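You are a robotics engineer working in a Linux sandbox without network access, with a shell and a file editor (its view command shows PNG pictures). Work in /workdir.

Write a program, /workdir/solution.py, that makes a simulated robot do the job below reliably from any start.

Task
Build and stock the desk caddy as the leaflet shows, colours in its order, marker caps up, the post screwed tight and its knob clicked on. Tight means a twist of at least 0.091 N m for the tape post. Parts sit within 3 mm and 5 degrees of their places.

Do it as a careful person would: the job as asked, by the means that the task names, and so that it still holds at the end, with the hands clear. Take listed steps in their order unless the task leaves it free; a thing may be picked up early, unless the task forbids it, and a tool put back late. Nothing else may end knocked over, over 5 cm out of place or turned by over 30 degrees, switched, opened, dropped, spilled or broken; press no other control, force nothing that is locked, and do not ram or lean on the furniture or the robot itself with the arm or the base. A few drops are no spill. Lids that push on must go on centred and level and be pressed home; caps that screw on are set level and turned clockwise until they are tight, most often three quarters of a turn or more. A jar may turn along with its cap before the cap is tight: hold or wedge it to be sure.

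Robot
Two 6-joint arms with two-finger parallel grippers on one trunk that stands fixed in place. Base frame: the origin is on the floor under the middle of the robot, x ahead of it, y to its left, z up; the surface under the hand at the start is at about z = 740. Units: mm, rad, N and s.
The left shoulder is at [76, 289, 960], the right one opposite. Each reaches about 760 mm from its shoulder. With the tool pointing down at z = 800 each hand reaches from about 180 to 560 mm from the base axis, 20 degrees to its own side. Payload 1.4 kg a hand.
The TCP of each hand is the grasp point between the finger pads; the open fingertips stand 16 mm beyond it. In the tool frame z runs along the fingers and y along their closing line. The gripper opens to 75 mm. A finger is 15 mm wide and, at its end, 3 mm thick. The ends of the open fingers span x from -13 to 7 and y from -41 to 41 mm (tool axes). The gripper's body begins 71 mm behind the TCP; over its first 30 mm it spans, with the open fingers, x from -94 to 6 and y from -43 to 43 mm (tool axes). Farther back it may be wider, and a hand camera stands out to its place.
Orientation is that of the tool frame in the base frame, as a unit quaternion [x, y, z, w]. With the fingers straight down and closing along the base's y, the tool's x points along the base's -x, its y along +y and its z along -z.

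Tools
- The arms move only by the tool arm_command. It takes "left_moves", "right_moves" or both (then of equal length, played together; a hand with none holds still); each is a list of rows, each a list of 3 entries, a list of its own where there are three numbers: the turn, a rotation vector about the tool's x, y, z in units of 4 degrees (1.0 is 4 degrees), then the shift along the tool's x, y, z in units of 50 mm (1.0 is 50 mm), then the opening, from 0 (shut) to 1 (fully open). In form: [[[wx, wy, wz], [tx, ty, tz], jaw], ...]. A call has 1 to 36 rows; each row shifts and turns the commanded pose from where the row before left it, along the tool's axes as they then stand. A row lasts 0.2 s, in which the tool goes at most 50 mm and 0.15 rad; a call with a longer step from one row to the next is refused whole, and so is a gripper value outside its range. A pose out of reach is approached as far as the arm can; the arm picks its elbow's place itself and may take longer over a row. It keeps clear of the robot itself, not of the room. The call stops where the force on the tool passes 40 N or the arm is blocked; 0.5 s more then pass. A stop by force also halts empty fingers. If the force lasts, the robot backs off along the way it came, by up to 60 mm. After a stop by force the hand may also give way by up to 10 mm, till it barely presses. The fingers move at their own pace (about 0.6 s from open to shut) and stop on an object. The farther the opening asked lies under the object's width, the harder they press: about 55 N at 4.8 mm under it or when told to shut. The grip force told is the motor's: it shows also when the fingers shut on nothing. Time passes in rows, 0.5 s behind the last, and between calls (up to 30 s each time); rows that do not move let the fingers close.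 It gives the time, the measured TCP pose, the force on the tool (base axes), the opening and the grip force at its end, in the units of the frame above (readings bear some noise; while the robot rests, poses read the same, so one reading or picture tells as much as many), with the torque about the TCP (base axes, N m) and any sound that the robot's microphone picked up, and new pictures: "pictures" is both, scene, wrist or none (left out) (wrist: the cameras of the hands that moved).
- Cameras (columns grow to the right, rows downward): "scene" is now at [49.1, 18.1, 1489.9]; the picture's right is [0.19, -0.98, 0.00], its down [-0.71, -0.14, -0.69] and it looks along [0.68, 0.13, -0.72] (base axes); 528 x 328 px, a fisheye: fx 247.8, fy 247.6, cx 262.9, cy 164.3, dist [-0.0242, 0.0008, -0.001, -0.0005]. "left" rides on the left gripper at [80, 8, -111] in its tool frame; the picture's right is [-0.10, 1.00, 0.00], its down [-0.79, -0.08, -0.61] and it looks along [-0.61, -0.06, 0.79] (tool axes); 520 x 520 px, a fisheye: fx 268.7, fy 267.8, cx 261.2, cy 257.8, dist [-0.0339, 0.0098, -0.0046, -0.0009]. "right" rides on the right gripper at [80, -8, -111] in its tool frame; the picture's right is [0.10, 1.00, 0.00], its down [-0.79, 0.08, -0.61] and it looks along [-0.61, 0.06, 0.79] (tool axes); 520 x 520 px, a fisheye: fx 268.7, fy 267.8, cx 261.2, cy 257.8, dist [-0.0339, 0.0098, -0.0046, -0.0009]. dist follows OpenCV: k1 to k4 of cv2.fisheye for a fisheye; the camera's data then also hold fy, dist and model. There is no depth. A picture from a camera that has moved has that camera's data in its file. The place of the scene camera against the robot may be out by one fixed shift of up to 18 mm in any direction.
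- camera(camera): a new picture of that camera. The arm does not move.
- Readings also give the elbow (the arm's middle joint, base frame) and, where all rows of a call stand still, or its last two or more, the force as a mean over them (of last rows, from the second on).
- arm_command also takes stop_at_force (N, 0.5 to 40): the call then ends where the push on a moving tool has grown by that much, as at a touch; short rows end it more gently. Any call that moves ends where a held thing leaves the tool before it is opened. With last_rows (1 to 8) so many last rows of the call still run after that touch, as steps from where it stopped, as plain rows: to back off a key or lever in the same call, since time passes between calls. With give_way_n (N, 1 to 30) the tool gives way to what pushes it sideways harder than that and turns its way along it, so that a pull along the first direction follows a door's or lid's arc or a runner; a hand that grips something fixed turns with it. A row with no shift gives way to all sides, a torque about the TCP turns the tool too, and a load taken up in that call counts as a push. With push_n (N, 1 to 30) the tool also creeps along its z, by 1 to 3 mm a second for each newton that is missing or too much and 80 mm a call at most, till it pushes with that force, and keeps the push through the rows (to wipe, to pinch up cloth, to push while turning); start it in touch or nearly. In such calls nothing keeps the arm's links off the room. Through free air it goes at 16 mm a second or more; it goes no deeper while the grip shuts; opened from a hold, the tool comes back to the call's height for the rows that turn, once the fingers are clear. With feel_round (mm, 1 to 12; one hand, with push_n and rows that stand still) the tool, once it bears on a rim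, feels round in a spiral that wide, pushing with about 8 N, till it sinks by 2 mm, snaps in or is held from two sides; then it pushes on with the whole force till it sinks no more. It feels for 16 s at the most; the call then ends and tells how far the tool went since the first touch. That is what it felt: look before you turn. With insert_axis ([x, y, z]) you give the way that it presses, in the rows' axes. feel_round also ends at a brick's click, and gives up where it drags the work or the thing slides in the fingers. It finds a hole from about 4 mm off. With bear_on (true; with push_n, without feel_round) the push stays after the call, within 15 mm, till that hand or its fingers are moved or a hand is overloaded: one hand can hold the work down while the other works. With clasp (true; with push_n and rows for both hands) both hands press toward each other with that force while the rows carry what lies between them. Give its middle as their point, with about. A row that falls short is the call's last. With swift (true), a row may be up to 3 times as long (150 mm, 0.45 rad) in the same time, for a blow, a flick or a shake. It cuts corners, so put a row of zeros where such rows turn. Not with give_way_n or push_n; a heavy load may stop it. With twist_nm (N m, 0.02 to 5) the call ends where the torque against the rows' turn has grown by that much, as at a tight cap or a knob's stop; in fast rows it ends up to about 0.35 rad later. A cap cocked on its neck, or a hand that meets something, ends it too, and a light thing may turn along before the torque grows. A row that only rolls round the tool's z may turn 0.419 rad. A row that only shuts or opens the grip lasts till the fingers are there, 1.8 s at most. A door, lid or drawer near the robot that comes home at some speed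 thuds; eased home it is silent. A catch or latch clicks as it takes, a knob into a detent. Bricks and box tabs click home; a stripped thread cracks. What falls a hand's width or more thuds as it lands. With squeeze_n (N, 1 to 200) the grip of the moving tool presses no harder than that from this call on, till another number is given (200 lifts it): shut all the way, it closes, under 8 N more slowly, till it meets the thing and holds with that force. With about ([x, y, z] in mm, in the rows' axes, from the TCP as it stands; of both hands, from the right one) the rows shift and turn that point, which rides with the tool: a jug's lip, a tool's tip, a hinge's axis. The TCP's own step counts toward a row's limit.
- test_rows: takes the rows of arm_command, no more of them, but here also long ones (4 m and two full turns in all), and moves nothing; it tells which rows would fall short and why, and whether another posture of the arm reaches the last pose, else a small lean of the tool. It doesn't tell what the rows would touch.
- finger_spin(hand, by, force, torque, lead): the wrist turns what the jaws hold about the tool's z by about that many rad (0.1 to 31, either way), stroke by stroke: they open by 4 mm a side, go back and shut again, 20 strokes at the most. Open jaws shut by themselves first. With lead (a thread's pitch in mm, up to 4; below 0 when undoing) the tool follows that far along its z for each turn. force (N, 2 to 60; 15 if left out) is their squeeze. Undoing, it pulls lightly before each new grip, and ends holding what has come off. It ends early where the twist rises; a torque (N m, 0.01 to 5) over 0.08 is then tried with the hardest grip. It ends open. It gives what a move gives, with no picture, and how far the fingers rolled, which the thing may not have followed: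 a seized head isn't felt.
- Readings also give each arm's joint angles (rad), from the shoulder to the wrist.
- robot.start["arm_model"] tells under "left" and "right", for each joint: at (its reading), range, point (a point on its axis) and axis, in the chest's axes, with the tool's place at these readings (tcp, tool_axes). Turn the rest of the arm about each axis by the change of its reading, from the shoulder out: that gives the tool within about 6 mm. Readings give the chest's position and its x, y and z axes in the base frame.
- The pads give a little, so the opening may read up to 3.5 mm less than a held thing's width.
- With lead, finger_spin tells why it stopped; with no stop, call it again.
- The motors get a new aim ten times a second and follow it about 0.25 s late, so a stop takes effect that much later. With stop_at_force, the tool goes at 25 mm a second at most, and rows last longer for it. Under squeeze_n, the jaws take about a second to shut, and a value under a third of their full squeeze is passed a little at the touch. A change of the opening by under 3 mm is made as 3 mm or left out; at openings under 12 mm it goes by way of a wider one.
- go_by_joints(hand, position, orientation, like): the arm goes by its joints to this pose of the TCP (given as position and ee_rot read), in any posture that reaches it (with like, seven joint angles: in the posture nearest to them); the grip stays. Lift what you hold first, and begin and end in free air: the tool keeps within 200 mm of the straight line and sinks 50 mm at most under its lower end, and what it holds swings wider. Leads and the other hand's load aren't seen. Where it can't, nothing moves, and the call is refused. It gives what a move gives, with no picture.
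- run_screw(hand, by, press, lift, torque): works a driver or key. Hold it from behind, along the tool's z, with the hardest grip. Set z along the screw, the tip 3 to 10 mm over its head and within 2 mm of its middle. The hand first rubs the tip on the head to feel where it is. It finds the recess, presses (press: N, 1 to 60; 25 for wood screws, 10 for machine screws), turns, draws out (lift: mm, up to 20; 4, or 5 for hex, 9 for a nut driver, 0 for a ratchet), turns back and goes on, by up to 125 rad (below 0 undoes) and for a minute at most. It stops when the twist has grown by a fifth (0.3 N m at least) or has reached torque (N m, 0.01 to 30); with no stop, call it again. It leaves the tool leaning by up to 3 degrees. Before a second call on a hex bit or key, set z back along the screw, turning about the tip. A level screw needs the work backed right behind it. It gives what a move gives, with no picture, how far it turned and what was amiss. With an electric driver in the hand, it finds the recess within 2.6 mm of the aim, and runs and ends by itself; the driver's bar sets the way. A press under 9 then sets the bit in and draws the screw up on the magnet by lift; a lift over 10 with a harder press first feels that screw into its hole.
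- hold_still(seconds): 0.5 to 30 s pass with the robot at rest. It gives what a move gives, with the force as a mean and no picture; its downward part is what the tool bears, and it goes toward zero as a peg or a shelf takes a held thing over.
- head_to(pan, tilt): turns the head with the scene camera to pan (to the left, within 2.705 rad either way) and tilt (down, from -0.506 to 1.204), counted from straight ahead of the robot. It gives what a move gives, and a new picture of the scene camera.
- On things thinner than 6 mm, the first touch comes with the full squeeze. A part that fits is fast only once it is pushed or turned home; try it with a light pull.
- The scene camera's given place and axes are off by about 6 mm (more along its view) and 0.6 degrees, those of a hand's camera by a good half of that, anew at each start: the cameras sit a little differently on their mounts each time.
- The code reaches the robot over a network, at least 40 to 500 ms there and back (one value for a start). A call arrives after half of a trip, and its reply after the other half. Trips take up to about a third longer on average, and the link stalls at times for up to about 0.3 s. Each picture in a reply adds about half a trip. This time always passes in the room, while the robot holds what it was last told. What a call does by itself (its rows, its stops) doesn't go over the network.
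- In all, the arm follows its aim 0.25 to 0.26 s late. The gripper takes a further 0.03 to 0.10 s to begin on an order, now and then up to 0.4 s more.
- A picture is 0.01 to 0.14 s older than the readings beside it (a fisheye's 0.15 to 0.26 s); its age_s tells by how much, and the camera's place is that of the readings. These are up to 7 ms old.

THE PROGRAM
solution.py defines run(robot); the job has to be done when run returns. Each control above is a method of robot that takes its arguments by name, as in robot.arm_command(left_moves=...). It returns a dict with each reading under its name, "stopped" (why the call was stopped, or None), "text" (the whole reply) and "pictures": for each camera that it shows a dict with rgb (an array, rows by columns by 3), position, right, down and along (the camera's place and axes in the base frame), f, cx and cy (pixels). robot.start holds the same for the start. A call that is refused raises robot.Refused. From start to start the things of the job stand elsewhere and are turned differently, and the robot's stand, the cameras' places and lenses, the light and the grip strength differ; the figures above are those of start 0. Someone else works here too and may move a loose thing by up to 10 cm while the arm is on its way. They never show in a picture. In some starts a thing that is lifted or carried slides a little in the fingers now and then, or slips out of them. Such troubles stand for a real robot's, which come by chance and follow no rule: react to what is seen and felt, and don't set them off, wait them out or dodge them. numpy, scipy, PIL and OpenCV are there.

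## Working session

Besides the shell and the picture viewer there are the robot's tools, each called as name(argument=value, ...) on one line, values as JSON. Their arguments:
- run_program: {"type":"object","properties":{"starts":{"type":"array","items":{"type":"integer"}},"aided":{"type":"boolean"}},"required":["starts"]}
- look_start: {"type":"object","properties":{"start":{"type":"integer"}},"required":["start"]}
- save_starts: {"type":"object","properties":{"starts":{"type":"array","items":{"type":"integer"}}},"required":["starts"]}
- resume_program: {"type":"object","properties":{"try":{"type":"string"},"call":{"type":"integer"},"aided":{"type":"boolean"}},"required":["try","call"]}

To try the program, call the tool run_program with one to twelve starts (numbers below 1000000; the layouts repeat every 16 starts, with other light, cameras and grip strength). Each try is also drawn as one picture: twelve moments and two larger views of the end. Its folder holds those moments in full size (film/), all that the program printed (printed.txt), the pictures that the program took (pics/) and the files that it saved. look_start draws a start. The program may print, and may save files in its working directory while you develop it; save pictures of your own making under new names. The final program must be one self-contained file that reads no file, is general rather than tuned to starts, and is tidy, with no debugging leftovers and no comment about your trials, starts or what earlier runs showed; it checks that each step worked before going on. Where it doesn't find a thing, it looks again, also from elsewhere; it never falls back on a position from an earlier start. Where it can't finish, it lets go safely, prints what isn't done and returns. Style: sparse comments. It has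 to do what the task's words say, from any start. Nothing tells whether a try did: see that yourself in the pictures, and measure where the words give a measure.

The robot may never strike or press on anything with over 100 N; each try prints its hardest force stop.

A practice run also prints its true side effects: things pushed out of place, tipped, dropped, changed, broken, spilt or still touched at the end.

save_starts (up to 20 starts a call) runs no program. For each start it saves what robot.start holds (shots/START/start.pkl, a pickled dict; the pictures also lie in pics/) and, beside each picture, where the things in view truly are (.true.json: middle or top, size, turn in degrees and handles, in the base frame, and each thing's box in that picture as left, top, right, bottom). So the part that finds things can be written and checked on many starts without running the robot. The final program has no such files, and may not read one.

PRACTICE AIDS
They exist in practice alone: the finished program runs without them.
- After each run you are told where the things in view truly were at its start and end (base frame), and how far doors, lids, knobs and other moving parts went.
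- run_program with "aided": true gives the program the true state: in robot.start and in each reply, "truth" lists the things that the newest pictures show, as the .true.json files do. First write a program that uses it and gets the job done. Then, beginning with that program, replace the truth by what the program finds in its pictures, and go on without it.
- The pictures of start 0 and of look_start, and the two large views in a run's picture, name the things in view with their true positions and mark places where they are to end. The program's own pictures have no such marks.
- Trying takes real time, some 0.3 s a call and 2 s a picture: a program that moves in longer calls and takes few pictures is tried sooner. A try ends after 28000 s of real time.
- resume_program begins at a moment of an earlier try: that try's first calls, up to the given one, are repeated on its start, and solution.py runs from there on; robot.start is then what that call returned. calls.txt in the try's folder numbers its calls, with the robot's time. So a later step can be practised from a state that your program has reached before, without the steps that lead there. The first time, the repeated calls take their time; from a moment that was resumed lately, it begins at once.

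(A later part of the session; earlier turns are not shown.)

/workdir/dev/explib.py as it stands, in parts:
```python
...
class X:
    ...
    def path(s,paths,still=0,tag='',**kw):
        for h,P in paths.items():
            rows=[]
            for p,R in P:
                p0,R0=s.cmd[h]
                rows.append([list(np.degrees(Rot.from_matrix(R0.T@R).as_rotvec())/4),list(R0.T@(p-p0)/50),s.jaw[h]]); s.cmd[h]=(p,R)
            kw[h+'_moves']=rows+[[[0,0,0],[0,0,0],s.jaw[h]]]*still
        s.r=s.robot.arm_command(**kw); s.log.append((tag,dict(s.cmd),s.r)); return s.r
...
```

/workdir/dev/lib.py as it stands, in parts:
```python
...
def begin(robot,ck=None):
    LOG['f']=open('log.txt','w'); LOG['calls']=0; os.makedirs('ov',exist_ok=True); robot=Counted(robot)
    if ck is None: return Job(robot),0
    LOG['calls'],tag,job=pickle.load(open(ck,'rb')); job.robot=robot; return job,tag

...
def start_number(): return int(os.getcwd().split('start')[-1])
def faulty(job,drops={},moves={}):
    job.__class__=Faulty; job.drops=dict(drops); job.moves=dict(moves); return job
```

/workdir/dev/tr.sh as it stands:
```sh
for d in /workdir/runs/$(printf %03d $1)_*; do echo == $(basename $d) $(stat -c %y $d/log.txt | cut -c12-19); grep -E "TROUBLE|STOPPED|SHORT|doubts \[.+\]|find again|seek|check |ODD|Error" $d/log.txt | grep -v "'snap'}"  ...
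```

```bash
cd /workdir/dev; cat src/l_job.py
```

```text
# ---------------------------------------------------------------- the job

PLATE_X, PLATE_Z = GROOVE_X + (SLOTS[2] + SLOTS[3]) / 2, GROOVE_FLOOR + WALL_TOP - 6.3
POST_Z, KNOB_Z, THREAD = BASE_TOP - POST_FOOT, 77.0, 4.3
Step = namedtuple("Step", "kind colour site insert slide", defaults=[0.0])
ATTEMPTS, FELT_HOME = 9, ("long wall", "knob")


class Job(Handler):
    def __init__(self, robot):
        super().__init__(robot)
        self.steps, self.placed, self.attempt = [], {}, 0
        self.screwed, self.home = 0.0, set()

    def run(self):
        try:
            self.prepare()
            checkpoint(self, 0)  #D
            self.build()
        except (Trouble, self.robot.Refused) as trouble:
            print("Giving up:", trouble)
        self.stand_clear()
        undone = [" ".join(filter(None, step[1::-1])) for i, step in enumerate(self.steps) if i not in self.placed]
        print("Not done: " + (", ".join(undone) or "everything") if undone or not self.steps else "The caddy is built and stocked.")

    def prepare(self):
        if self.steps: return  #D
        self.steps = self.list_steps(self.insist(self.read_leaflet, self.insist(self.survey)))

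    def build(self):
        for _ in range(3):
            for i in range(len(self.steps)):
                if i not in self.placed:
                    self.insist(self.take_step, i)
                    checkpoint(self, i + 1)  #D
            self.insist(self.check_caddy)
            if len(self.placed) == len(self.steps):
                return

    def insist(self, task, *arguments):
        for self.attempt in range(ATTEMPTS):
            try:
                if self.attempt:
                    self.recover()
                return task(*arguments)
            except Trouble as trouble:
                note("TROUBLE", trouble)  #D
                if self.attempt == ATTEMPTS - 1:
                    raise

    def stand_clear(self):
        def clear(arm):
            self.recover()
            if arm.held:
                self.let_go(arm, self.attempt < 2)
            self.step_aside(arm)
        for arm in self.arms:
            try:
                self.insist(clear, arm)
            except (Trouble, self.robot.Refused) as trouble:
                print(f"The {arm.name} hand is not clear:", trouble)

    def take_step(self, i):
        step = self.steps[i]
        things = [thing for thing in self.things(step.kind, step.colour) if thing not in self.placed.values()]
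        if not any(arm.held for arm in self.arms):
            self.keep_track()
        for thing in [self.base] + [t.root() for t in things] + things:
            if not thing.known:
                self.find_again(thing, [step.site] * (thing in things))
        there = [thing for thing in things if thing.parent is self.base and step.site.holds(thing, 7 if step.kind == "post" else 3 + LEEWAY.get(step.kind, 0))]
        thing = there[0] if there and (step.kind not in FELT_HOME or there[0] in self.home) else self.install(step, things)
        if step.kind == "post":
            self.screw_tight(thing)
        self.placed[i] = thing

    def install(self, step, things):
        arm, site = self.fetch(things, step.site.raised(step.slide), afresh=self.attempt % 4 == 3)
        thing = arm.held
        self.home.discard(thing)
        step.insert(arm, site)
        self.home.add(thing)
        site = site.raised(-step.slide)
        self.release(arm, site)
        if not site.holds(thing, 3 + LEEWAY.get(thing.kind, 0)):
            raise Trouble(f"the {thing} does not sit right")
        return thing

    def check_caddy(self):
        """Looks at the caddy from several sides; what no view bears out counts as not placed."""
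        doubts = {}
        for arm, tool in self.views(self.base.centre() + 40 * Z, 3):
            self.travel(arm, tool)
            self.sight(arm, self.base, loose(3, 0, 0, 2))
            for i, thing in self.placed.items():
                if thing.match and thing.match.share > 0.3:
                    doubts[i] = doubts.get(i, True) and not thing.match.fits
            note("final", *[f"{thing.kind[:4]}:{thing.match.edges:.2f}/{thing.match.share:.1f}" for thing in self.placed.values() if thing.match])  #D
        note("doubts", [str(self.placed[i]) for i in doubts if doubts[i]])  #D
        for i in doubts:
            if doubts[i]:
                self.placed.pop(i).known = False
        note("errors", *[np.array(self.steps[i].site.error(thing)) for i, thing in self.placed.items()])  #D

    def corner_first(self, arm, site):
        """Sets one corner of a long wall into its groove, slides it to the end and lets the rest follow."""
        end = -np.sign(apply(inverse(arm.held.local), arm.camera.local[:3, 3])[0])
        depth, corner = site.top, 93.5 * end * X

        def cornered(inward, aside, height, tilt):
            return shifted(turned(np.eye(4), end * tilt * DEG * Y, corner), (-end * inward, aside, height))
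        self.approach(arm, site, cornered(5, 0, depth + OVER, 3.5))
        # The camera sees the wall edge-on and tells its height poorly, so the corner feels for the base beside the groove.
        aside = -9 * np.sign(site.local[1, 3])
        self.guide(arm, site, [cornered(5, aside * t, depth + OVER, 3.5) for t in (0.4, 0.8, 1)]
                   + [cornered(5, aside, depth + height, 3.5) for height in np.linspace(OVER, -7, 10)])
        error = (apply(site.offset(arm.held), corner) - corner)[2] - depth
        note("  touch", error, arm.force)  #D
        arm.held.local = shifted(arm.held.local, -error * arm.pose()[2, :3])
        self.guide(arm, site, [cornered(5, aside * t, depth + height, 3.5) for t, height in ((1, 0), (1, 3), (0.6, 3), (0.3, 3), (0.1, 3), (0, 2.5))])
        self.enter(arm, site, depth, "y", cornered(5, 0, 0, 3.5), corner)
        self.guide(arm, site, [cornered(inward, 0, -0.5, 3.5) for inward in np.linspace(4, -3.5, 7)]
                   + [cornered(-3.5 + 2.5 * t, 0.8 * np.sin(8 * np.pi * t), -3 * t, 3.5 * (1 - t)) for t in np.linspace(0, 1, 25)])
        self.report(arm, site, "level")  #D
        if site.offset(arm.held)[2, 3] > 2:
            raise Trouble("the long wall is not down in its groove")
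        self.check_seat(arm, site)

    def straight_in(self, arm, site):
        self.lower(arm, site)
        self.check_seat(arm, site)

    def let_slide(self, arm, site):
        """For a roll whose seat lies too deep for the fingers: it slides the last bit down the post."""
        self.lower(arm, site, 2)

    def click_on(self, arm, site):
        self.sounds = ""
        self.lower(arm, site, -2)
        q = arm.angles()
        for newtons in range(6, 48, 4):
            pressed = self.follow(arm, [q, q], False, newtons)
            self.report(arm, site, f"press {newtons}")  #D
            if "snap" in self.sounds or "click" in self.sounds:
                return
            if not pressed:
                break
        raise Trouble("the knob has not clicked")

    def stroke(self, arm, post, grasp, tools, piece, newtons, limit):
        """Grips the post, turns it till the twist passes a limit, lets go and turns back; gives the twists on the way."""
        foot, twists = post.pose()[:3, 3], []
        self.sync(arm)
        self.settle(arm, shifted(tools[0], foot))
        self.shut_on(arm, post, grasp)
        foot = np.append(foot[:2], (arm.pose() @ inverse(grasp.tool))[2, 3])
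        self.trace(arm, shifted(tools[[0, 0]], foot), False, newtons)
        for i in range(1, len(tools), piece):
            self.trace(arm, shifted(tools[i:i + piece], foot), False, newtons)
            twists.append(arm.torque[2])
            aside = (apply(arm.pose(), PAD) - foot) * (1, 1, 0)
            if twists[-1] > limit or norm(aside) > 6:
                break
        note("  twists", np.array(twists) * 100, "aside", aside, "force", arm.force)  #D
        self.screwed -= rotvec(tools[:i + piece][-1, :3, :3] @ tools[0, :3, :3].T)[2]
        self.relax(arm)
        self.set_jaw(arm, grasp.opening)
        self.trace(arm, shifted(tools[:i + piece][::-1], foot + aside))
        post.loosen(loose(0.1, 0.7, 0.1, 0))
        self.base.loosen(loose(0, 0, 0, 5), foot)
        self.sight(arm, self.base, loose(3, 0, 0, 1))
        return twists

    def screw_tight(self, post):
        """Turns the post till two strokes running meet a firm twist. Pressing down keeps the base from turning along."""
        arm, grasp, tools = best_arc(self.arms, post)
        note("arc", arm.name, "lean", np.degrees(np.arccos(-grasp.tool[2, 2])), len(tools))  #D
        arm.jaw = grasp.opening
        self.travel(arm, shifted(tools[0], post.pose()[:3, 3] + 32 * Z))
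        self.sight(arm, self.base, loose(2, 0, 0, 1))
        free, firm = [0.08] * 3, 0
        for _ in range(60):
            limit = np.median(free) + 0.22
            before = yaw_of(self.base.pose())  #D
            twists = self.stroke(arm, post, grasp, tools, *((1, 15) if self.screwed > 600 * DEG else (3, 4)), limit)
            note("  post", post.local[:3, 3], "base", self.base.pose()[:3, 3], "dragged", wrap(before - yaw_of(self.base.pose())) / DEG, "screwed", self.screwed / DEG)  #D
            free += twists[:-3]
            firm = firm + 1 if twists[-1] > limit and (not firm or len(twists) < 4) else 0
            if firm == 2 and self.screwed > 270 * DEG:
                return self.line(arm, shifted(arm.pose(), 40 * Z), 8)
            if firm == 2:
                while self.screwed > -90 * DEG:
                    self.stroke(arm, post, grasp, tools[::-1], len(tools), 2, np.inf)
                self.screwed = 0.0
                raise Trouble("the post was cocked")
        raise Trouble("the post does not get tight")

    def list_steps(self, order):
        def at(x, y, z, *entries, yaw=0.0):
            return Site(self.base, flat(x, y, z, yaw), entries)
        far_first = sorted((GROOVE_Y, -GROOVE_Y), key=lambda y: -apply(self.base.pose(), y * Y)[0])
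        steps = [Step("long wall", None, at(GROOVE_X, y, GROOVE_FLOOR, (BASE_TOP - GROOVE_FLOOR, "y")), self.corner_first) for y in far_first]
        steps += [Step("cross wall", None, at(GROOVE_X + x, 0, BASE_TOP, (50.8, "x"), (25.6, "y"), yaw=np.pi / 2), self.straight_in) for x in SLOTS]
        steps.append(Step("plate", None, at(PLATE_X, 0, PLATE_Z, (21.3, "x"), (6.3, "y")), self.straight_in))
        steps.append(Step("post", None, at(STUD_X, 0, POST_Z + THREAD, (10, "xy")), self.straight_in))
        for i, colour in enumerate(order["roll"]):
            z = BASE_TOP + i * ROLL_HEIGHT
            steps.append(Step("roll", colour, at(STUD_X, 0, z, (POST_Z + POST_LENGTH - z, "xy")), *[(self.straight_in,), (self.let_slide, ROLL_HEIGHT)][i == 0]))
        steps.append(Step("knob", None, at(STUD_X, 0, KNOB_Z, (12, "xy")), self.click_on))
        steps += [Step("memo", colour, at(GROOVE_X + (a + b) / 2, 0, BASE_TOP, (65.8, "x"), (50.8, "y")), self.straight_in) for colour, a, b in zip(order["memo"], SLOTS, SLOTS[1:])]
        return steps + [Step("marker", colour, at(PLATE_X + x, 0, BASE_TOP, (60.5, "xy")), self.straight_in) for colour, x in zip(order["marker"], HOLES)]
```

```bash
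cd /workdir; cat > solution.py <<'E'
import sys; sys.path.insert(0,'/workdir/dev')
from lib import *
FAULTS={54:({6:0.5,12:0.6},{9:True}),62:({7:0.4,14:0.5},{13:True}),63:({9:0.5,15:0.5},{7:True})}
def run(robot):
    job,first=begin(robot); faulty(job,*FAULTS.get(start_number(),({},{}))).run()
E
cat dev/lib.py | head -150
```

```text
import sys,glob,pickle,time,os
sys.path.insert(0,'/workdir/dev')
for _f in sorted(glob.glob('/workdir/dev/src/*.py')): exec(compile(open(_f).read(),_f,'exec'))
from PIL import Image
np.set_printoptions(precision=2,suppress=True,linewidth=200)
def save(im,path): Image.fromarray(np.clip(np.asarray(im),0,255).astype(np.uint8)).save(path)
def tile(ims,n):
    ims=list(ims); h=max(i.shape[0] for i in ims); w=max(i.shape[1] for i in ims)
    ims=[np.pad(i,((0,h-i.shape[0]),(0,w-i.shape[1]),(0,0))) for i in ims]
    while len(ims)%n: ims.append(ims[0]*0)
    return np.vstack([np.hstack(ims[i:i+n]) for i in range(0,len(ims),n)])
def survey_log(s): return pickle.load(open(glob.glob(f'/workdir/runs/01[01]_start{s}')[0]+'/log.pkl','rb'))
def draw(world,pic,bodies=None,k=2,gam=0.7,box=None,col=(255,0,0)):
    im=cv2.resize((255*(pic.rgb/255.)**gam).astype(np.uint8),None,fx=k,fy=k,interpolation=cv2.INTER_CUBIC)
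    if bodies is None:
        bodies=world.present()+[f for a in world.arms if a.camera is pic.camera for f in a.fingers]
    for o in (world.outlines(pic,bodies) if bodies else []):
        for u in (o.uv+.5)*k-.5: cv2.circle(im,(int(round(u[0])),int(round(u[1]))),1 if k>3 else 0,col,-1)
    if box is not None: im=im[max(0,int(box[1]*k)):int(box[3]*k),max(0,int(box[0]*k)):int(box[2]*k)]
    return np.ascontiguousarray(np.rot90(im,2)) if pic.rgb.shape[0]==520 else im
def yaw_of(T): return np.arctan2(T[1,0],T[0,0])
def truth_of(r):
    T={}
    for t in r.get('truth',[]): T.setdefault(t['name'],[]).append(t)
    return T
def tpose(ts,z=740):
    c=np.mean([t['centre'] for t in ts],0); return flat(c[0],c[1],z,ts[0]['yaw']*DEG)
# ---- dev harness
LOG={'f':None,'n':0,'calls':0}
def note(*a):
    if LOG['f']: print('[%d]'%LOG['calls'],*[fmt(x) for x in a],file=LOG['f'],flush=True)
def fmt(x):
    if isinstance(x,Match): return '<e%.2f c%.2f s%.2f n%d%s>'%(x.edges,x.colour,x.share,x.count,'' if x.fits else ' NO')
    if isinstance(x,(float,np.floating)): return '%.2f'%x
    if isinstance(x,np.ndarray): return '('+' '.join('%.1f'%v for v in x.ravel())+')'
    return x
WATCH=set()
def record(job,tool,r):
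    with open('stiff.pkl','ab') as f:
        for a in job.arms: pickle.dump((LOG['calls'],tool,a.side,joints_for(a.side,a.command)[0],joints_for(a.side,read_pose(r,a.name))[0],r[a.name+'_force'],r[a.name+'_wrist_torque'],r.get(a.name+'_mean force'),r['stopped']),f)
def odd(tool,r):
    new=[k for k in r if not k.startswith(('left','right','chest','head')) and k not in('stopped','text','clock','pictures','truth')]
    if new: note('ODD',{k:r[k] for k in new})
    for t in r.get('truth',[]):
        if t['name'] in WATCH: note('TRUTH',t)
    if r['stopped']: note('STOPPED',r['stopped'])
def snap(job,pic):
    if LOG['f']:
        ok,png=cv2.imencode('.png',pic.rgb)
        d=dict(f=pic.focus[0],fy=pic.focus[1],cx=pic.middle[0],cy=pic.middle[1],dist=pic.distortion)
        pickle.dump((job.world,pic.camera,d,png),open('ov/%04d.pkl'%LOG['calls'],'wb'))
def unsnap(run,call,start='*'):
    w,cam,d,png=pickle.load(open(glob.glob(f'/workdir/runs/{run:03d}_start{start}/ov/{call:04d}.pkl')[0],'rb'))
    d['rgb']=cv2.imdecode(png,1); return w,Picture(d,cam)
def show(job,pic):
    if LOG['f']:
        cv2.imwrite('ov/%04d.jpg'%LOG['calls'],draw(job.world,pic,k=2)[...,::-1],[cv2.IMWRITE_JPEG_QUALITY,92])
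class Counted:
    def __init__(s,robot): s.r=robot; s.start=robot.start; s.Refused=robot.Refused; s.last=robot.start
    def __getattr__(s,n):
        def f(**k):
            LOG['calls']+=1; s.last=getattr(s.r,n)(**k); return s.last
        return f
def checkpoint(job,tag):
    r,job.robot=job.robot,None; pickle.dump((LOG['calls'],tag,job),open('ck_%04d.pkl'%LOG['calls'],'wb')); job.robot=r; note('=== checkpoint',tag)
def begin(robot,ck=None):
    LOG['f']=open('log.txt','w'); LOG['calls']=0; os.makedirs('ov',exist_ok=True); robot=Counted(robot)
    if ck is None: return Job(robot),0
    LOG['calls'],tag,job=pickle.load(open(ck,'rb')); job.robot=robot; return job,tag

ROLL_COLOURS,MEMO_COLOURS,MARKER_COLOURS=(PALETTES[k] for k in('roll','memo','marker'))

# ---- practice-only faults
import traceback
class Faulty(Job):
    drops={}; moves={}
    def now(s): return min(i for i in range(99) if i not in s.placed)
    def follow(s,arm,qs,free=True,newtons=0.0):
        if arm.held and traceback.extract_stack()[-2].name=='travel' and s.now() in s.drops:
            k=max(2,int(len(qs)*s.drops.pop(s.now()))); super().follow(arm,qs[:k]); note('TROUBLE (injected drop)',arm.held,arm.held.centre())
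            arm.jaw=min(75,arm.width+25); s.play(arm,arm.rows([arm.command]*3),squeeze_n=200); arm.jaw=0; s.play(arm,arm.rows([arm.command]*5),squeeze_n=20); qs=qs[k:]
        return super().follow(arm,qs,free,newtons)
    def shove(s,t):
        rng=np.random.default_rng(s.now()); O=Obstacles(s.arms[0],t.family(),other_arm=False)
        for _ in range(300):
            d=rng.uniform(25,90)*rot(Z,rng.uniform(0,7))@X; T=shifted(turned(t.local,rng.normal()*0.2*Z,t.centre()),d)
            if O.tree.query(apply(T,t.shape.skin))[0].min()>12 and 230<T[0,3]<620: t.local=T; note('TROUBLE (injected move)',t,d); return
    def fetch(s,things,site,afresh):
        m=s.moves.pop(s.now(),None)
        if m: s.shove(s.base if m=='base' else things[0].root())
        return super().fetch(things,site,afresh)
def start_number(): return int(os.getcwd().split('start')[-1])
def faulty(job,drops={},moves={}):
    job.__class__=Faulty; job.drops=dict(drops); job.moves=dict(moves); return job
```

run_program(starts=[50,52,55,56,59,54,62,63])

```text
start 50: the program ran to its end; ended at 1785 s after 798 calls; force stops 0; side effects: none; picture: runs/038_start50/film.png
truly, at the start (base frame, mm): caddy base middle [425.0, -135.0, 753.0], turned -87.0 degrees; long caddy wall middle [258.0, -142.0, 772.0], turned -106.0 degrees; long caddy wall middle [299.0, -154.0, 772.0], turned -106.0 degrees; caddy cross wall middle [443.0, 231.0, 777.0], turned -2.0 degrees; caddy cross wall middle [441.0, 193.0, 777.0], turned -2.0 degrees; caddy cross wall middle [439.0, 155.0, 777.0], turned -2.0 degrees; caddy cross wall middle [438.0, 117.0, 777.0], turned -2.0 degrees; marker plate middle [264.0, 151.0, 748.0], turned 106.0 degrees; red felt marker middle [438.0, -428.0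, 805.0], turned -93.0 degrees; blue felt marker middle [443.0, -336.0, 805.0], turned -93.0 degrees; green felt marker middle [440.0, -382.0, 805.0], turned -93.0 degrees; yellow memo block middle [268.0, 318.0, 779.0], turned 156.0 degrees; pink memo block middle [536.0, 304.0, 779.0], turned 8.0 degrees; purple tape roll middle [210.0, -386.0, 747.0], turned -43.0 degrees; orange tape roll middle [281.0, -314.0, 747.0], turned 179.0 degrees; black tape roll middle [300.0, -515.0, 747.0], turned -139.0 degrees
truly, at the end (base frame, mm): caddy base middle [423.0, -136.0, 753.0], turned -88.0 degrees; long caddy wall middle [397.0, -100.0, 775.0], turned -88.0 degrees; long caddy wall middle [447.0, -98.0, 775.0], turned -88.0 degrees; caddy cross wall middle [425.0, -180.0, 787.0], turned 2.0 degrees; caddy cross wall middle [421.0, -75.0, 787.0], turned 2.0 degrees; caddy cross wall middle [419.0, -46.0, 787.0], turned 2.0 degrees; caddy cross wall middle [418.0, -17.0, 787.0], turned 2.0 degrees; marker plate middle [423.0, -127.0, 806.0], turned 93.0 degrees; red felt marker middle [421.0, -95.0, 815.0], turned 78.0 degrees; blue felt marker middle [422.0, -127.0, 815.0], turned -88.0 degrees; green felt marker middle [424.0, -159.0, 815.0], turned 92.0 degrees; yellow memo block middle [420.0, -33.0, 793.0], turned 93.0 degrees; pink memo block middle [419.0, -60.0, 793.0], turned -88.0 degrees; purple tape roll middle [429.0, -241.0, 761.0], turned -68.0 degrees; orange tape roll middle [428.0, -242.0, 776.0], turned -177.0 degrees; black tape roll middle [427.0, -243.0, 791.0], turned -65.0 degrees
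The caddy is built and stocked.

start 52: the program ran to its end; ended at 1756 s after 862 calls; force stops 0; side effects: none; picture: runs/038_start52/film.png
truly, at the start (base frame, mm): caddy base middle [473.0, 23.0, 753.0], turned -76.0 degrees; long caddy wall middle [305.0, 50.0, 772.0], turned -84.0 degrees; long caddy wall middle [346.0, 55.0, 772.0], turned -84.0 degrees; caddy cross wall middle [499.0, 388.0, 777.0], turned 4.0 degrees; caddy cross wall middle [502.0, 351.0, 777.0], turned 4.0 degrees; caddy cross wall middle [504.0, 313.0, 777.0], turned 4.0 degrees; caddy cross wall middle [507.0, 275.0, 777.0], turned 4.0 degrees; marker plate middle [329.0, 331.0, 748.0], turned -155.0 degrees; red felt marker middle [499.0, -262.0, 805.0], turned -97.0 degrees; blue felt marker middle [511.0, -170.0, 805.0], turned -97.0 degrees; green felt marker middle [505.0, -216.0, 805.0], turned -97.0 degrees; yellow memo block middle [600.0, 333.0, 779.0], turned 58.0 degrees; pink memo block middle [323.0, 202.0, 779.0], turned 88.0 degrees; purple tape roll middle [725.0, -216.0, 747.0], turned 99.0 degrees; orange tape roll middle [375.0, -244.0, 747.0], turned -53.0 degrees; black tape roll middle [275.0, -138.0, 747.0], turned -120.0 degrees
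truly, at the end (base frame, mm): caddy base middle [474.0, 20.0, 753.0], turned -79.0 degrees; long caddy wall middle [442.0, 52.0, 775.0], turned -79.0 degrees; long caddy wall middle [492.0, 61.0, 776.0], turned -79.0 degrees; caddy cross wall middle [452.0, 137.0, 787.0], turned 11.0 degrees; caddy cross wall middle [458.0, 108.0, 787.0], turned 11.0 degrees; caddy cross wall middle [463.0, 80.0, 787.0], turned 11.0 degrees; caddy cross wall middle [482.0, -24.0, 787.0], turned 11.0 degrees; marker plate middle [474.0, 27.0, 806.0], turned 101.0 degrees; red felt marker middle [468.0, 59.0, 816.0], turned -154.0 degrees; blue felt marker middle [474.0, 27.0, 816.0], turned -139.0 degrees; green felt marker middle [480.0, -4.0, 815.0], turned -155.0 degrees; yellow memo block middle [453.0, 121.0, 793.0], turned -79.0 degrees; pink memo block middle [460.0, 94.0, 793.0], turned 101.0 degrees; purple tape roll middle [494.0, -84.0, 761.0], turned 109.0 degrees; orange tape roll middle [494.0, -84.0, 776.0], turned -45.0 degrees; black tape roll middle [493.0, -85.0, 791.0], turned -15.0 degrees
The caddy is built and stocked.

start 55: the program ran to its end; ended at 1750 s after 867 calls; force stops 0; side effects: none; picture: runs/038_start55/film.png
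truly, at the start (base frame, mm): caddy base middle [544.0, -81.0, 753.0], turned -87.0 degrees; long caddy wall middle [367.0, 44.0, 772.0], turned -98.0 degrees; long caddy wall middle [409.0, 38.0, 772.0], turned -98.0 degrees; caddy cross wall middle [549.0, 266.0, 777.0], turned -3.0 degrees; caddy cross wall middle [547.0, 228.0, 777.0], turned -3.0 degrees; caddy cross wall middle [545.0, 190.0, 777.0], turned -3.0 degrees; caddy cross wall middle [544.0, 152.0, 777.0], turned -3.0 degrees; marker plate middle [647.0, 325.0, 748.0], turned 90.0 degrees; red felt marker middle [551.0, -367.0, 805.0], turned -78.0 degrees; blue felt marker middle [532.0, -277.0, 805.0], turned -78.0 degrees; green felt marker middle [542.0, -322.0, 805.0], turned -78.0 degrees; yellow memo block middle [455.0, 193.0, 779.0], turned 136.0 degrees; pink memo block middle [305.0, 233.0, 779.0], turned -168.0 degrees; purple tape roll middle [313.0, -372.0, 747.0], turned 59.0 degrees; orange tape roll middle [426.0, -177.0, 747.0], turned -135.0 degrees; black tape roll middle [355.0, -293.0, 747.0], turned 63.0 degrees
truly, at the end (base frame, mm): caddy base middle [545.0, -81.0, 753.0], turned -87.0 degrees; long caddy wall middle [518.0, -44.0, 776.0], turned -87.0 degrees; long caddy wall middle [568.0, -42.0, 775.0], turned -87.0 degrees; caddy cross wall middle [547.0, -125.0, 787.0], turned -177.0 degrees; caddy cross wall middle [542.0, -19.0, 787.0], turned 3.0 degrees; caddy cross wall middle [541.0, 9.0, 787.0], turned 3.0 degrees; caddy cross wall middle [539.0, 38.0, 787.0], turned 3.0 degrees; marker plate middle [545.0, -71.0, 806.0], turned 93.0 degrees; red felt marker middle [543.0, -40.0, 816.0], turned 32.0 degrees; blue felt marker middle [545.0, -72.0,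 815.0], turned -12.0 degrees; green felt marker middle [547.0, -103.0, 816.0], turned -12.0 degrees; yellow memo block middle [541.0, 22.0, 793.0], turned 93.0 degrees; pink memo block middle [542.0, -5.0, 793.0], turned 93.0 degrees; purple tape roll middle [549.0, -187.0, 761.0], turned -14.0 degrees; orange tape roll middle [550.0, -187.0, 776.0], turned -175.0 degrees; black tape roll middle [549.0, -187.0, 791.0], turned -163.0 degrees
The caddy is built and stocked.

start 56: the program ran to its end; ended at 1727 s after 815 calls; force stops 0; side effects: none; picture: runs/038_start56/film.png
truly, at the start (base frame, mm): caddy base middle [421.0, -34.0, 753.0], turned -95.0 degrees; long caddy wall middle [214.0, 20.0, 772.0], turned -88.0 degrees; long caddy wall middle [256.0, 22.0, 772.0], turned -88.0 degrees; caddy cross wall middle [455.0, 337.0, 777.0], turned 0.0 degrees; caddy cross wall middle [455.0, 299.0, 777.0], turned 0.0 degrees; caddy cross wall middle [455.0, 261.0, 777.0], turned 0.0 degrees; caddy cross wall middle [455.0, 223.0, 777.0], turned 0.0 degrees; marker plate middle [334.0, 339.0, 748.0], turned -119.0 degrees; red felt marker middle [450.0, -307.0, 805.0], turned -61.0 degrees; blue felt marker middle [406.0, -226.0, 805.0], turned -61.0 degrees; green felt marker middle [428.0, -266.0, 805.0], turned -61.0 degrees; yellow memo block middle [462.0, 153.0, 779.0], turned 74.0 degrees; pink memo block middle [326.0, 234.0, 779.0], turned 129.0 degrees; purple tape roll middle [300.0, -345.0, 747.0], turned -26.0 degrees; orange tape roll middle [234.0, -218.0, 747.0], turned 55.0 degrees; black tape roll middle [420.0, -396.0, 747.0], turned -134.0 degrees
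truly, at the end (base frame, mm): caddy base middle [418.0, -37.0, 753.0], turned -97.0 degrees; long caddy wall middle [397.0, 3.0, 775.0], turned -97.0 degrees; long caddy wall middle [447.0, -3.0, 775.0], turned -97.0 degrees; caddy cross wall middle [432.0, 81.0, 787.0], turned -7.0 degrees; caddy cross wall middle [429.0, 52.0, 787.0], turned -7.0 degrees; caddy cross wall middle [425.0, 23.0, 787.0], turned -7.0 degrees; caddy cross wall middle [412.0, -81.0, 787.0], turned -7.0 degrees; marker plate middle [419.0, -29.0, 806.0], turned 83.0 degrees; red felt marker middle [422.0, 2.0, 816.0], turned 54.0 degrees; blue felt marker middle [419.0, -30.0, 816.0], turned 53.0 degrees; green felt marker middle [414.0, -61.0, 815.0], turned 83.0 degrees; yellow memo block middle [429.0, 68.0, 793.0], turned -97.0 degrees; pink memo block middle [426.0, 38.0, 793.0], turned 83.0 degrees; purple tape roll middle [405.0, -143.0, 761.0], turned 42.0 degrees; orange tape roll middle [405.0, -142.0, 776.0], turned -27.0 degrees; black tape roll middle [405.0, -142.0, 791.0], turned -138.0 degrees
The caddy is built and stocked.

start 59: the program ran to its end; ended at 1763 s after 848 calls; force stops 0; side effects: none; picture: runs/038_start59/film.png
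truly, at the start (base frame, mm): caddy base middle [534.0, -22.0, 753.0], turned -93.0 degrees; long caddy wall middle [359.0, 13.0, 772.0], turned -100.0 degrees; long caddy wall middle [400.0, 5.0, 772.0], turned -100.0 degrees; caddy cross wall middle [581.0, 320.0, 777.0], turned -9.0 degrees; caddy cross wall middle [575.0, 283.0, 777.0], turned -9.0 degrees; caddy cross wall middle [569.0, 245.0, 777.0], turned -9.0 degrees; caddy cross wall middle [563.0, 207.0, 777.0], turned -9.0 degrees; marker plate middle [413.0, 336.0, 748.0], turned -29.0 degrees; red felt marker middle [544.0, -382.0, 805.0], turned -88.0 degrees; blue felt marker middle [541.0, -290.0, 805.0], turned -88.0 degrees; green felt marker middle [543.0, -336.0, 805.0], turned -88.0 degrees; yellow memo block middle [361.0, 223.0, 779.0], turned 83.0 degrees; pink memo block middle [301.0, 333.0, 779.0], turned 121.0 degrees; purple tape roll middle [462.0, -374.0, 747.0], turned -65.0 degrees; orange tape roll middle [315.0, -313.0, 747.0], turned 59.0 degrees; black tape roll middle [320.0, -436.0, 747.0], turned 131.0 degrees
truly, at the end (base frame, mm): caddy base middle [533.0, -21.0, 753.0], turned -95.0 degrees; long caddy wall middle [561.0, 14.0, 776.0], turned -95.0 degrees; long caddy wall middle [511.0, 18.0, 775.0], turned -95.0 degrees; caddy cross wall middle [542.0, 97.0, 787.0], turned -5.0 degrees; caddy cross wall middle [540.0, 68.0, 787.0], turned -5.0 degrees; caddy cross wall middle [538.0, 40.0, 787.0], turned -5.0 degrees; caddy cross wall middle [529.0, -66.0, 787.0], turned -5.0 degrees; marker plate middle [535.0, -12.0, 806.0], turned -95.0 degrees; red felt marker middle [537.0, 20.0, 815.0], turned 11.0 degrees; blue felt marker middle [534.0, -13.0, 815.0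], turned -19.0 degrees; green felt marker middle [533.0, -44.0, 815.0], turned -19.0 degrees; yellow memo block middle [541.0, 81.0, 793.0], turned 86.0 degrees; pink memo block middle [538.0, 54.0, 793.0], turned 85.0 degrees; purple tape roll middle [524.0, -127.0, 761.0], turned -27.0 degrees; orange tape roll middle [525.0, -127.0, 776.0], turned -21.0 degrees; black tape roll middle [525.0, -127.0, 791.0], turned 49.0 degrees
The caddy is built and stocked.

start 54: the program ran to its end; ended at 1749 s after 927 calls; force stops 0; side effects: none; picture: runs/038_start54/film.png
truly, at the start (base frame, mm): caddy base middle [485.0, 99.0, 753.0], turned -83.0 degrees; long caddy wall middle [290.0, 134.0, 772.0], turned -79.0 degrees; long caddy wall middle [331.0, 142.0, 772.0], turned -79.0 degrees; caddy cross wall middle [414.0, 409.0, 777.0], turned 27.0 degrees; caddy cross wall middle [431.0, 375.0, 777.0], turned 27.0 degrees; caddy cross wall middle [448.0, 341.0, 777.0], turned 27.0 degrees; caddy cross wall middle [466.0, 307.0, 777.0], turned 27.0 degrees; marker plate middle [290.0, 461.0, 748.0], turned -31.0 degrees; red felt marker middle [530.0, -216.0, 805.0], turned -90.0 degrees; blue felt marker middle [530.0, -124.0, 805.0], turned -90.0 degrees; green felt marker middle [530.0, -170.0, 805.0], turned -90.0 degrees; yellow memo block middle [310.0, 306.0, 779.0], turned -141.0 degrees; pink memo block middle [636.0, 432.0, 779.0], turned -93.0 degrees; purple tape roll middle [354.0, -86.0, 747.0], turned 179.0 degrees; orange tape roll middle [281.0, -94.0, 747.0], turned 48.0 degrees; black tape roll middle [656.0, -209.0, 747.0], turned -94.0 degrees
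truly, at the end (base frame, mm): caddy base middle [482.0, 92.0, 753.0], turned -84.0 degrees; long caddy wall middle [454.0, 127.0, 776.0], turned -84.0 degrees; caddy cross wall middle [487.0, 48.0, 787.0], turned 6.0 degrees; caddy cross wall middle [476.0, 153.0, 787.0], turned 6.0 degrees; caddy cross wall middle [473.0, 182.0, 787.0], turned 6.0 degrees; caddy cross wall middle [471.0, 210.0, 787.0], turned 6.0 degrees; marker plate middle [483.0, 102.0, 806.0], turned -84.0 degrees; red felt marker middle [480.0, 133.0, 815.0], turned 34.0 degrees; blue felt marker middle [483.0, 101.0, 815.0], turned -145.0 degrees; green felt marker middle [486.0, 70.0, 815.0], turned -129.0 degrees; yellow memo block middle [471.0, 195.0, 793.0], turned 96.0 degrees; pink memo block middle [475.0, 167.0, 793.0], turned 96.0 degrees; purple tape roll middle [492.0, -14.0, 761.0], turned -176.0 degrees; orange tape roll middle [493.0, -14.0, 776.0], turned -9.0 degrees; black tape roll middle [493.0, -14.0, 791.0], turned -135.0 degrees; white tape roll middle [492.0, -13.0, 806.0], turned -178.0 degrees
The caddy is built and stocked.

start 62: the program ran to its end; ended at 1609 s after 867 calls; force stops 0; side effects: none; picture: runs/038_start62/film.png
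truly, at the start (base frame, mm): caddy base middle [465.0, 97.0, 753.0], turned -101.0 degrees; long caddy wall middle [298.0, 74.0, 772.0], turned -85.0 degrees; long caddy wall middle [340.0, 77.0, 772.0], turned -85.0 degrees; caddy cross wall middle [520.0, 412.0, 777.0], turned -38.0 degrees; caddy cross wall middle [496.0, 382.0, 777.0], turned -38.0 degrees; caddy cross wall middle [473.0, 352.0, 777.0], turned -38.0 degrees; caddy cross wall middle [449.0, 322.0, 777.0], turned -38.0 degrees; marker plate middle [329.0, 405.0, 748.0], turned -171.0 degrees; red felt marker middle [496.0, -200.0, 805.0], turned -101.0 degrees; blue felt marker middle [513.0, -110.0, 805.0], turned -101.0 degrees; green felt marker middle [504.0, -155.0, 805.0], turned -101.0 degrees; yellow memo block middle [339.0, 230.0, 779.0], turned 161.0 degrees; pink memo block middle [255.0, 282.0, 779.0], turned 170.0 degrees; purple tape roll middle [345.0, -190.0, 747.0], turned 10.0 degrees; orange tape roll middle [413.0, -198.0, 747.0], turned -175.0 degrees; black tape roll middle [397.0, -118.0, 747.0], turned 152.0 degrees
truly, at the end (base frame, mm): caddy base middle [465.0, 98.0, 753.0], turned -101.0 degrees; long caddy wall middle [448.0, 139.0, 775.0], turned -101.0 degrees; long caddy wall middle [497.0, 129.0, 775.0], turned -101.0 degrees; caddy cross wall middle [488.0, 214.0, 787.0], turned -11.0 degrees; caddy cross wall middle [483.0, 186.0, 787.0], turned -11.0 degrees; caddy cross wall middle [477.0, 158.0, 787.0], turned -11.0 degrees; caddy cross wall middle [456.0, 54.0, 787.0], turned -11.0 degrees; marker plate middle [467.0, 107.0, 806.0], turned 79.0 degrees; red felt marker middle [473.0, 137.0, 815.0], turned -116.0 degrees; blue felt marker middle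 [467.0, 106.0, 815.0], turned -118.0 degrees; green felt marker middle [460.0, 75.0, 815.0], turned -97.0 degrees; yellow memo block middle [486.0, 200.0, 793.0], turned -101.0 degrees; pink memo block middle [478.0, 171.0, 793.0], turned 79.0 degrees; purple tape roll middle [444.0, -6.0, 761.0], turned 44.0 degrees; orange tape roll middle [444.0, -7.0, 776.0], turned 53.0 degrees; black tape roll middle [445.0, -7.0, 791.0], turned 37.0 degrees
The caddy is built and stocked.

start 63: the program ran to its end; ended at 1764 s after 875 calls; force stops 0; side effects: none; picture: runs/038_start63/film.png
truly, at the start (base frame, mm): caddy base middle [424.0, 68.0, 753.0], turned -87.0 degrees; long caddy wall middle [244.0, 157.0, 772.0], turned -91.0 degrees; long caddy wall middle [286.0, 157.0, 772.0], turned -91.0 degrees; caddy cross wall middle [439.0, 368.0, 777.0], turned -9.0 degrees; caddy cross wall middle [433.0, 331.0, 777.0], turned -9.0 degrees; caddy cross wall middle [427.0, 293.0, 777.0], turned -9.0 degrees; caddy cross wall middle [421.0, 255.0, 777.0], turned -9.0 degrees; marker plate middle [307.0, 376.0, 748.0], turned 88.0 degrees; red felt marker middle [439.0, -235.0, 805.0], turned -86.0 degrees; blue felt marker middle [433.0, -143.0, 805.0], turned -86.0 degrees; green felt marker middle [436.0, -189.0, 805.0], turned -86.0 degrees; yellow memo block middle [217.0, 304.0, 779.0], turned 131.0 degrees; pink memo block middle [534.0, 297.0, 779.0], turned -103.0 degrees; purple tape roll middle [233.0, -322.0, 747.0], turned -95.0 degrees; orange tape roll middle [214.0, -194.0, 747.0], turned -89.0 degrees; black tape roll middle [361.0, -171.0, 747.0], turned 171.0 degrees
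truly, at the end (base frame, mm): caddy base middle [422.0, 64.0, 753.0], turned -88.0 degrees; long caddy wall middle [396.0, 100.0, 775.0], turned -88.0 degrees; long caddy wall middle [446.0, 102.0, 776.0], turned -88.0 degrees; caddy cross wall middle [417.0, 183.0, 787.0], turned 2.0 degrees; caddy cross wall middle [419.0, 154.0, 787.0], turned 2.0 degrees; caddy cross wall middle [420.0, 125.0, 787.0], turned 2.0 degrees; caddy cross wall middle [424.0, 20.0, 787.0], turned 2.0 degrees; marker plate middle [422.0, 72.0, 806.0], turned -87.0 degrees; red felt marker middle [420.0, 104.0, 815.0], turned 154.0 degrees; blue felt marker middle [422.0, 72.0, 815.0], turned -162.0 degrees; green felt marker middle [425.0, 40.0, 815.0], turned -148.0 degrees; yellow memo block middle [418.0, 169.0, 793.0], turned 92.0 degrees; pink memo block middle [419.0, 139.0, 793.0], turned 92.0 degrees; purple tape roll middle [427.0, -42.0, 761.0], turned -77.0 degrees; orange tape roll middle [427.0, -42.0, 776.0], turned -79.0 degrees; black tape roll middle [427.0, -42.0, 791.0], turned -153.0 degrees
The caddy is built and stocked.
```

```bash
cd /workdir/dev; bash tr.sh 38 12 170
```

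```text
== 038_start50 21:31:13
[586] TROUBLE the white roll is not where it was
[602] find again white roll (0.6) (1.0 0.0 0.0 281.5 -0.0 1.0 0.0 -438.6 0.0 0.0 1.0 740.0)
== 038_start52 21:31:53
[511] TROUBLE no hand can bring the purple roll
[526] find again purple roll (0.6) (-1.0 -0.0 0.0 729.3 0.0 -1.0 0.0 -215.8 0.0 0.0 1.0 740.0)
[526] TROUBLE no hand can bring the purple roll
[539] find again purple roll (0.6) (1.0 0.0 0.0 730.3 -0.0 1.0 0.0 -216.7 0.0 0.0 1.0 740.0)
[539] TROUBLE no hand can bring the purple roll
[552] find again purple roll (0.6) (-1.0 0.0 0.0 730.3 -0.0 -1.0 0.0 -217.9 0.0 0.0 1.0 740.0)
[751] TROUBLE the pink memo is held up
== 038_start54 21:32:51
[54] TROUBLE the long wall is not down in its groove
[214] TROUBLE (injected drop) plate (476.0 302.5 872.6)
[215] ODD {'heard': 'thud'}
[216] TROUBLE the plate has slipped out of the hand
[237] find again plate (0.2) (0.5 0.9 -0.0 476.2 -0.9 0.5 -0.0 304.2 -0.0 0.1 1.0 756.1)
[255] TROUBLE the plate is held up
[562] TROUBLE (injected move) orange roll (-34.5 73.9 0.0)
[565] TROUBLE the orange roll is not where it was
[582] find again orange roll (0.6) (-1.0 0.0 0.0 289.6 -0.0 -1.0 0.0 -92.5 0.0 0.0 1.0 740.0)
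[607] TROUBLE no hand can bring the black roll
[622] find again black roll (0.3) (-1.0 -0.0 0.0 661.1 0.0 -1.0 0.0 -215.3 0.0 0.0 1.0 740.0)
[667] TROUBLE the white roll is held up
== 038_start55 21:31:42
[601] TROUBLE the black roll is not where it was
[616] find again black roll (0.3) (1.0 -0.0 0.0 415.0 0.0 1.0 0.0 -237.1 0.0 0.0 1.0 740.0)
== 038_start56 21:30:36
[513] TROUBLE the purple roll is not where it was
[534] find again purple roll (0.6) (1.0 -0.0 0.0 375.5 0.0 1.0 0.0 -304.2 0.0 0.0 1.0 740.0)
[622] TROUBLE no free way for the right hand
== 038_start59 21:36:20
[632] TROUBLE the knob does not go in
[681]   seek load 5 <e0.82 c0.00 s0.85 n52> (-3.2 -0.2 6.0 0.4 10.2 -1.0)
[681] TROUBLE the knob has slid in the fingers
== 038_start62 21:27:29
[220] TROUBLE (injected drop) post (338.4 -131.6 863.8)
[221] ODD {'heard': 'thud'}
[222] TROUBLE the post has slipped out of the hand
[241] find again post (0.3) (-0.0 0.9 0.4 297.3 -0.0 -0.4 0.9 -119.9 1.0 0.0 0.0 753.2)
[513] check purple roll <e0.06 c0.18 s1.00 n141 NO>
[525] find again purple roll (0.6) (-1.0 0.0 0.0 338.6 -0.0 -1.0 0.0 -209.6 0.0 0.0 1.0 740.0)
[648] TROUBLE (injected move) yellow memo (36.0 21.6 0.0)
[689] TROUBLE (injected drop) pink memo (363.7 218.9 941.8)
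[690] ODD {'heard': 'thud'}
[691] TROUBLE the pink memo has slipped out of the hand
[708] find again pink memo (0.3) (-0.1 -0.2 -1.0 334.7 0.5 0.8 -0.2 213.7 0.9 -0.5 0.0 760.2)
== 038_start63 21:31:21
[213] TROUBLE (injected move) post (65.6 -0.2 0.0)
[218] TROUBLE the post is not where it was
[233] find again post (0.5) (0.0 -1.0 0.0 534.8 0.0 0.0 1.0 -360.7 -1.0 -0.0 0.0 753.2)
[276] TROUBLE the post does not sit right
[555] TROUBLE (injected drop) orange roll (383.3 -93.8 880.7)
[556] ODD {'heard': 'thud'}
[557] TROUBLE the orange roll has slipped out of the hand
[573] find again orange roll (0.6) (-1.0 -0.0 0.0 383.3 0.0 -1.0 0.0 -93.8 -0.0 0.0 1.0 740.0)
[750] TROUBLE (injected drop) red marker (419.6 -41.8 978.4)
[751] ODD {'heard': 'thud'}
[752] TROUBLE the red marker has slipped out of the hand
[767] find again red marker (0.5) (0.0 -0.8 -0.7 330.3 0.0 -0.7 0.8 -127.2 -1.0 -0.0 0.0 746.5)
```

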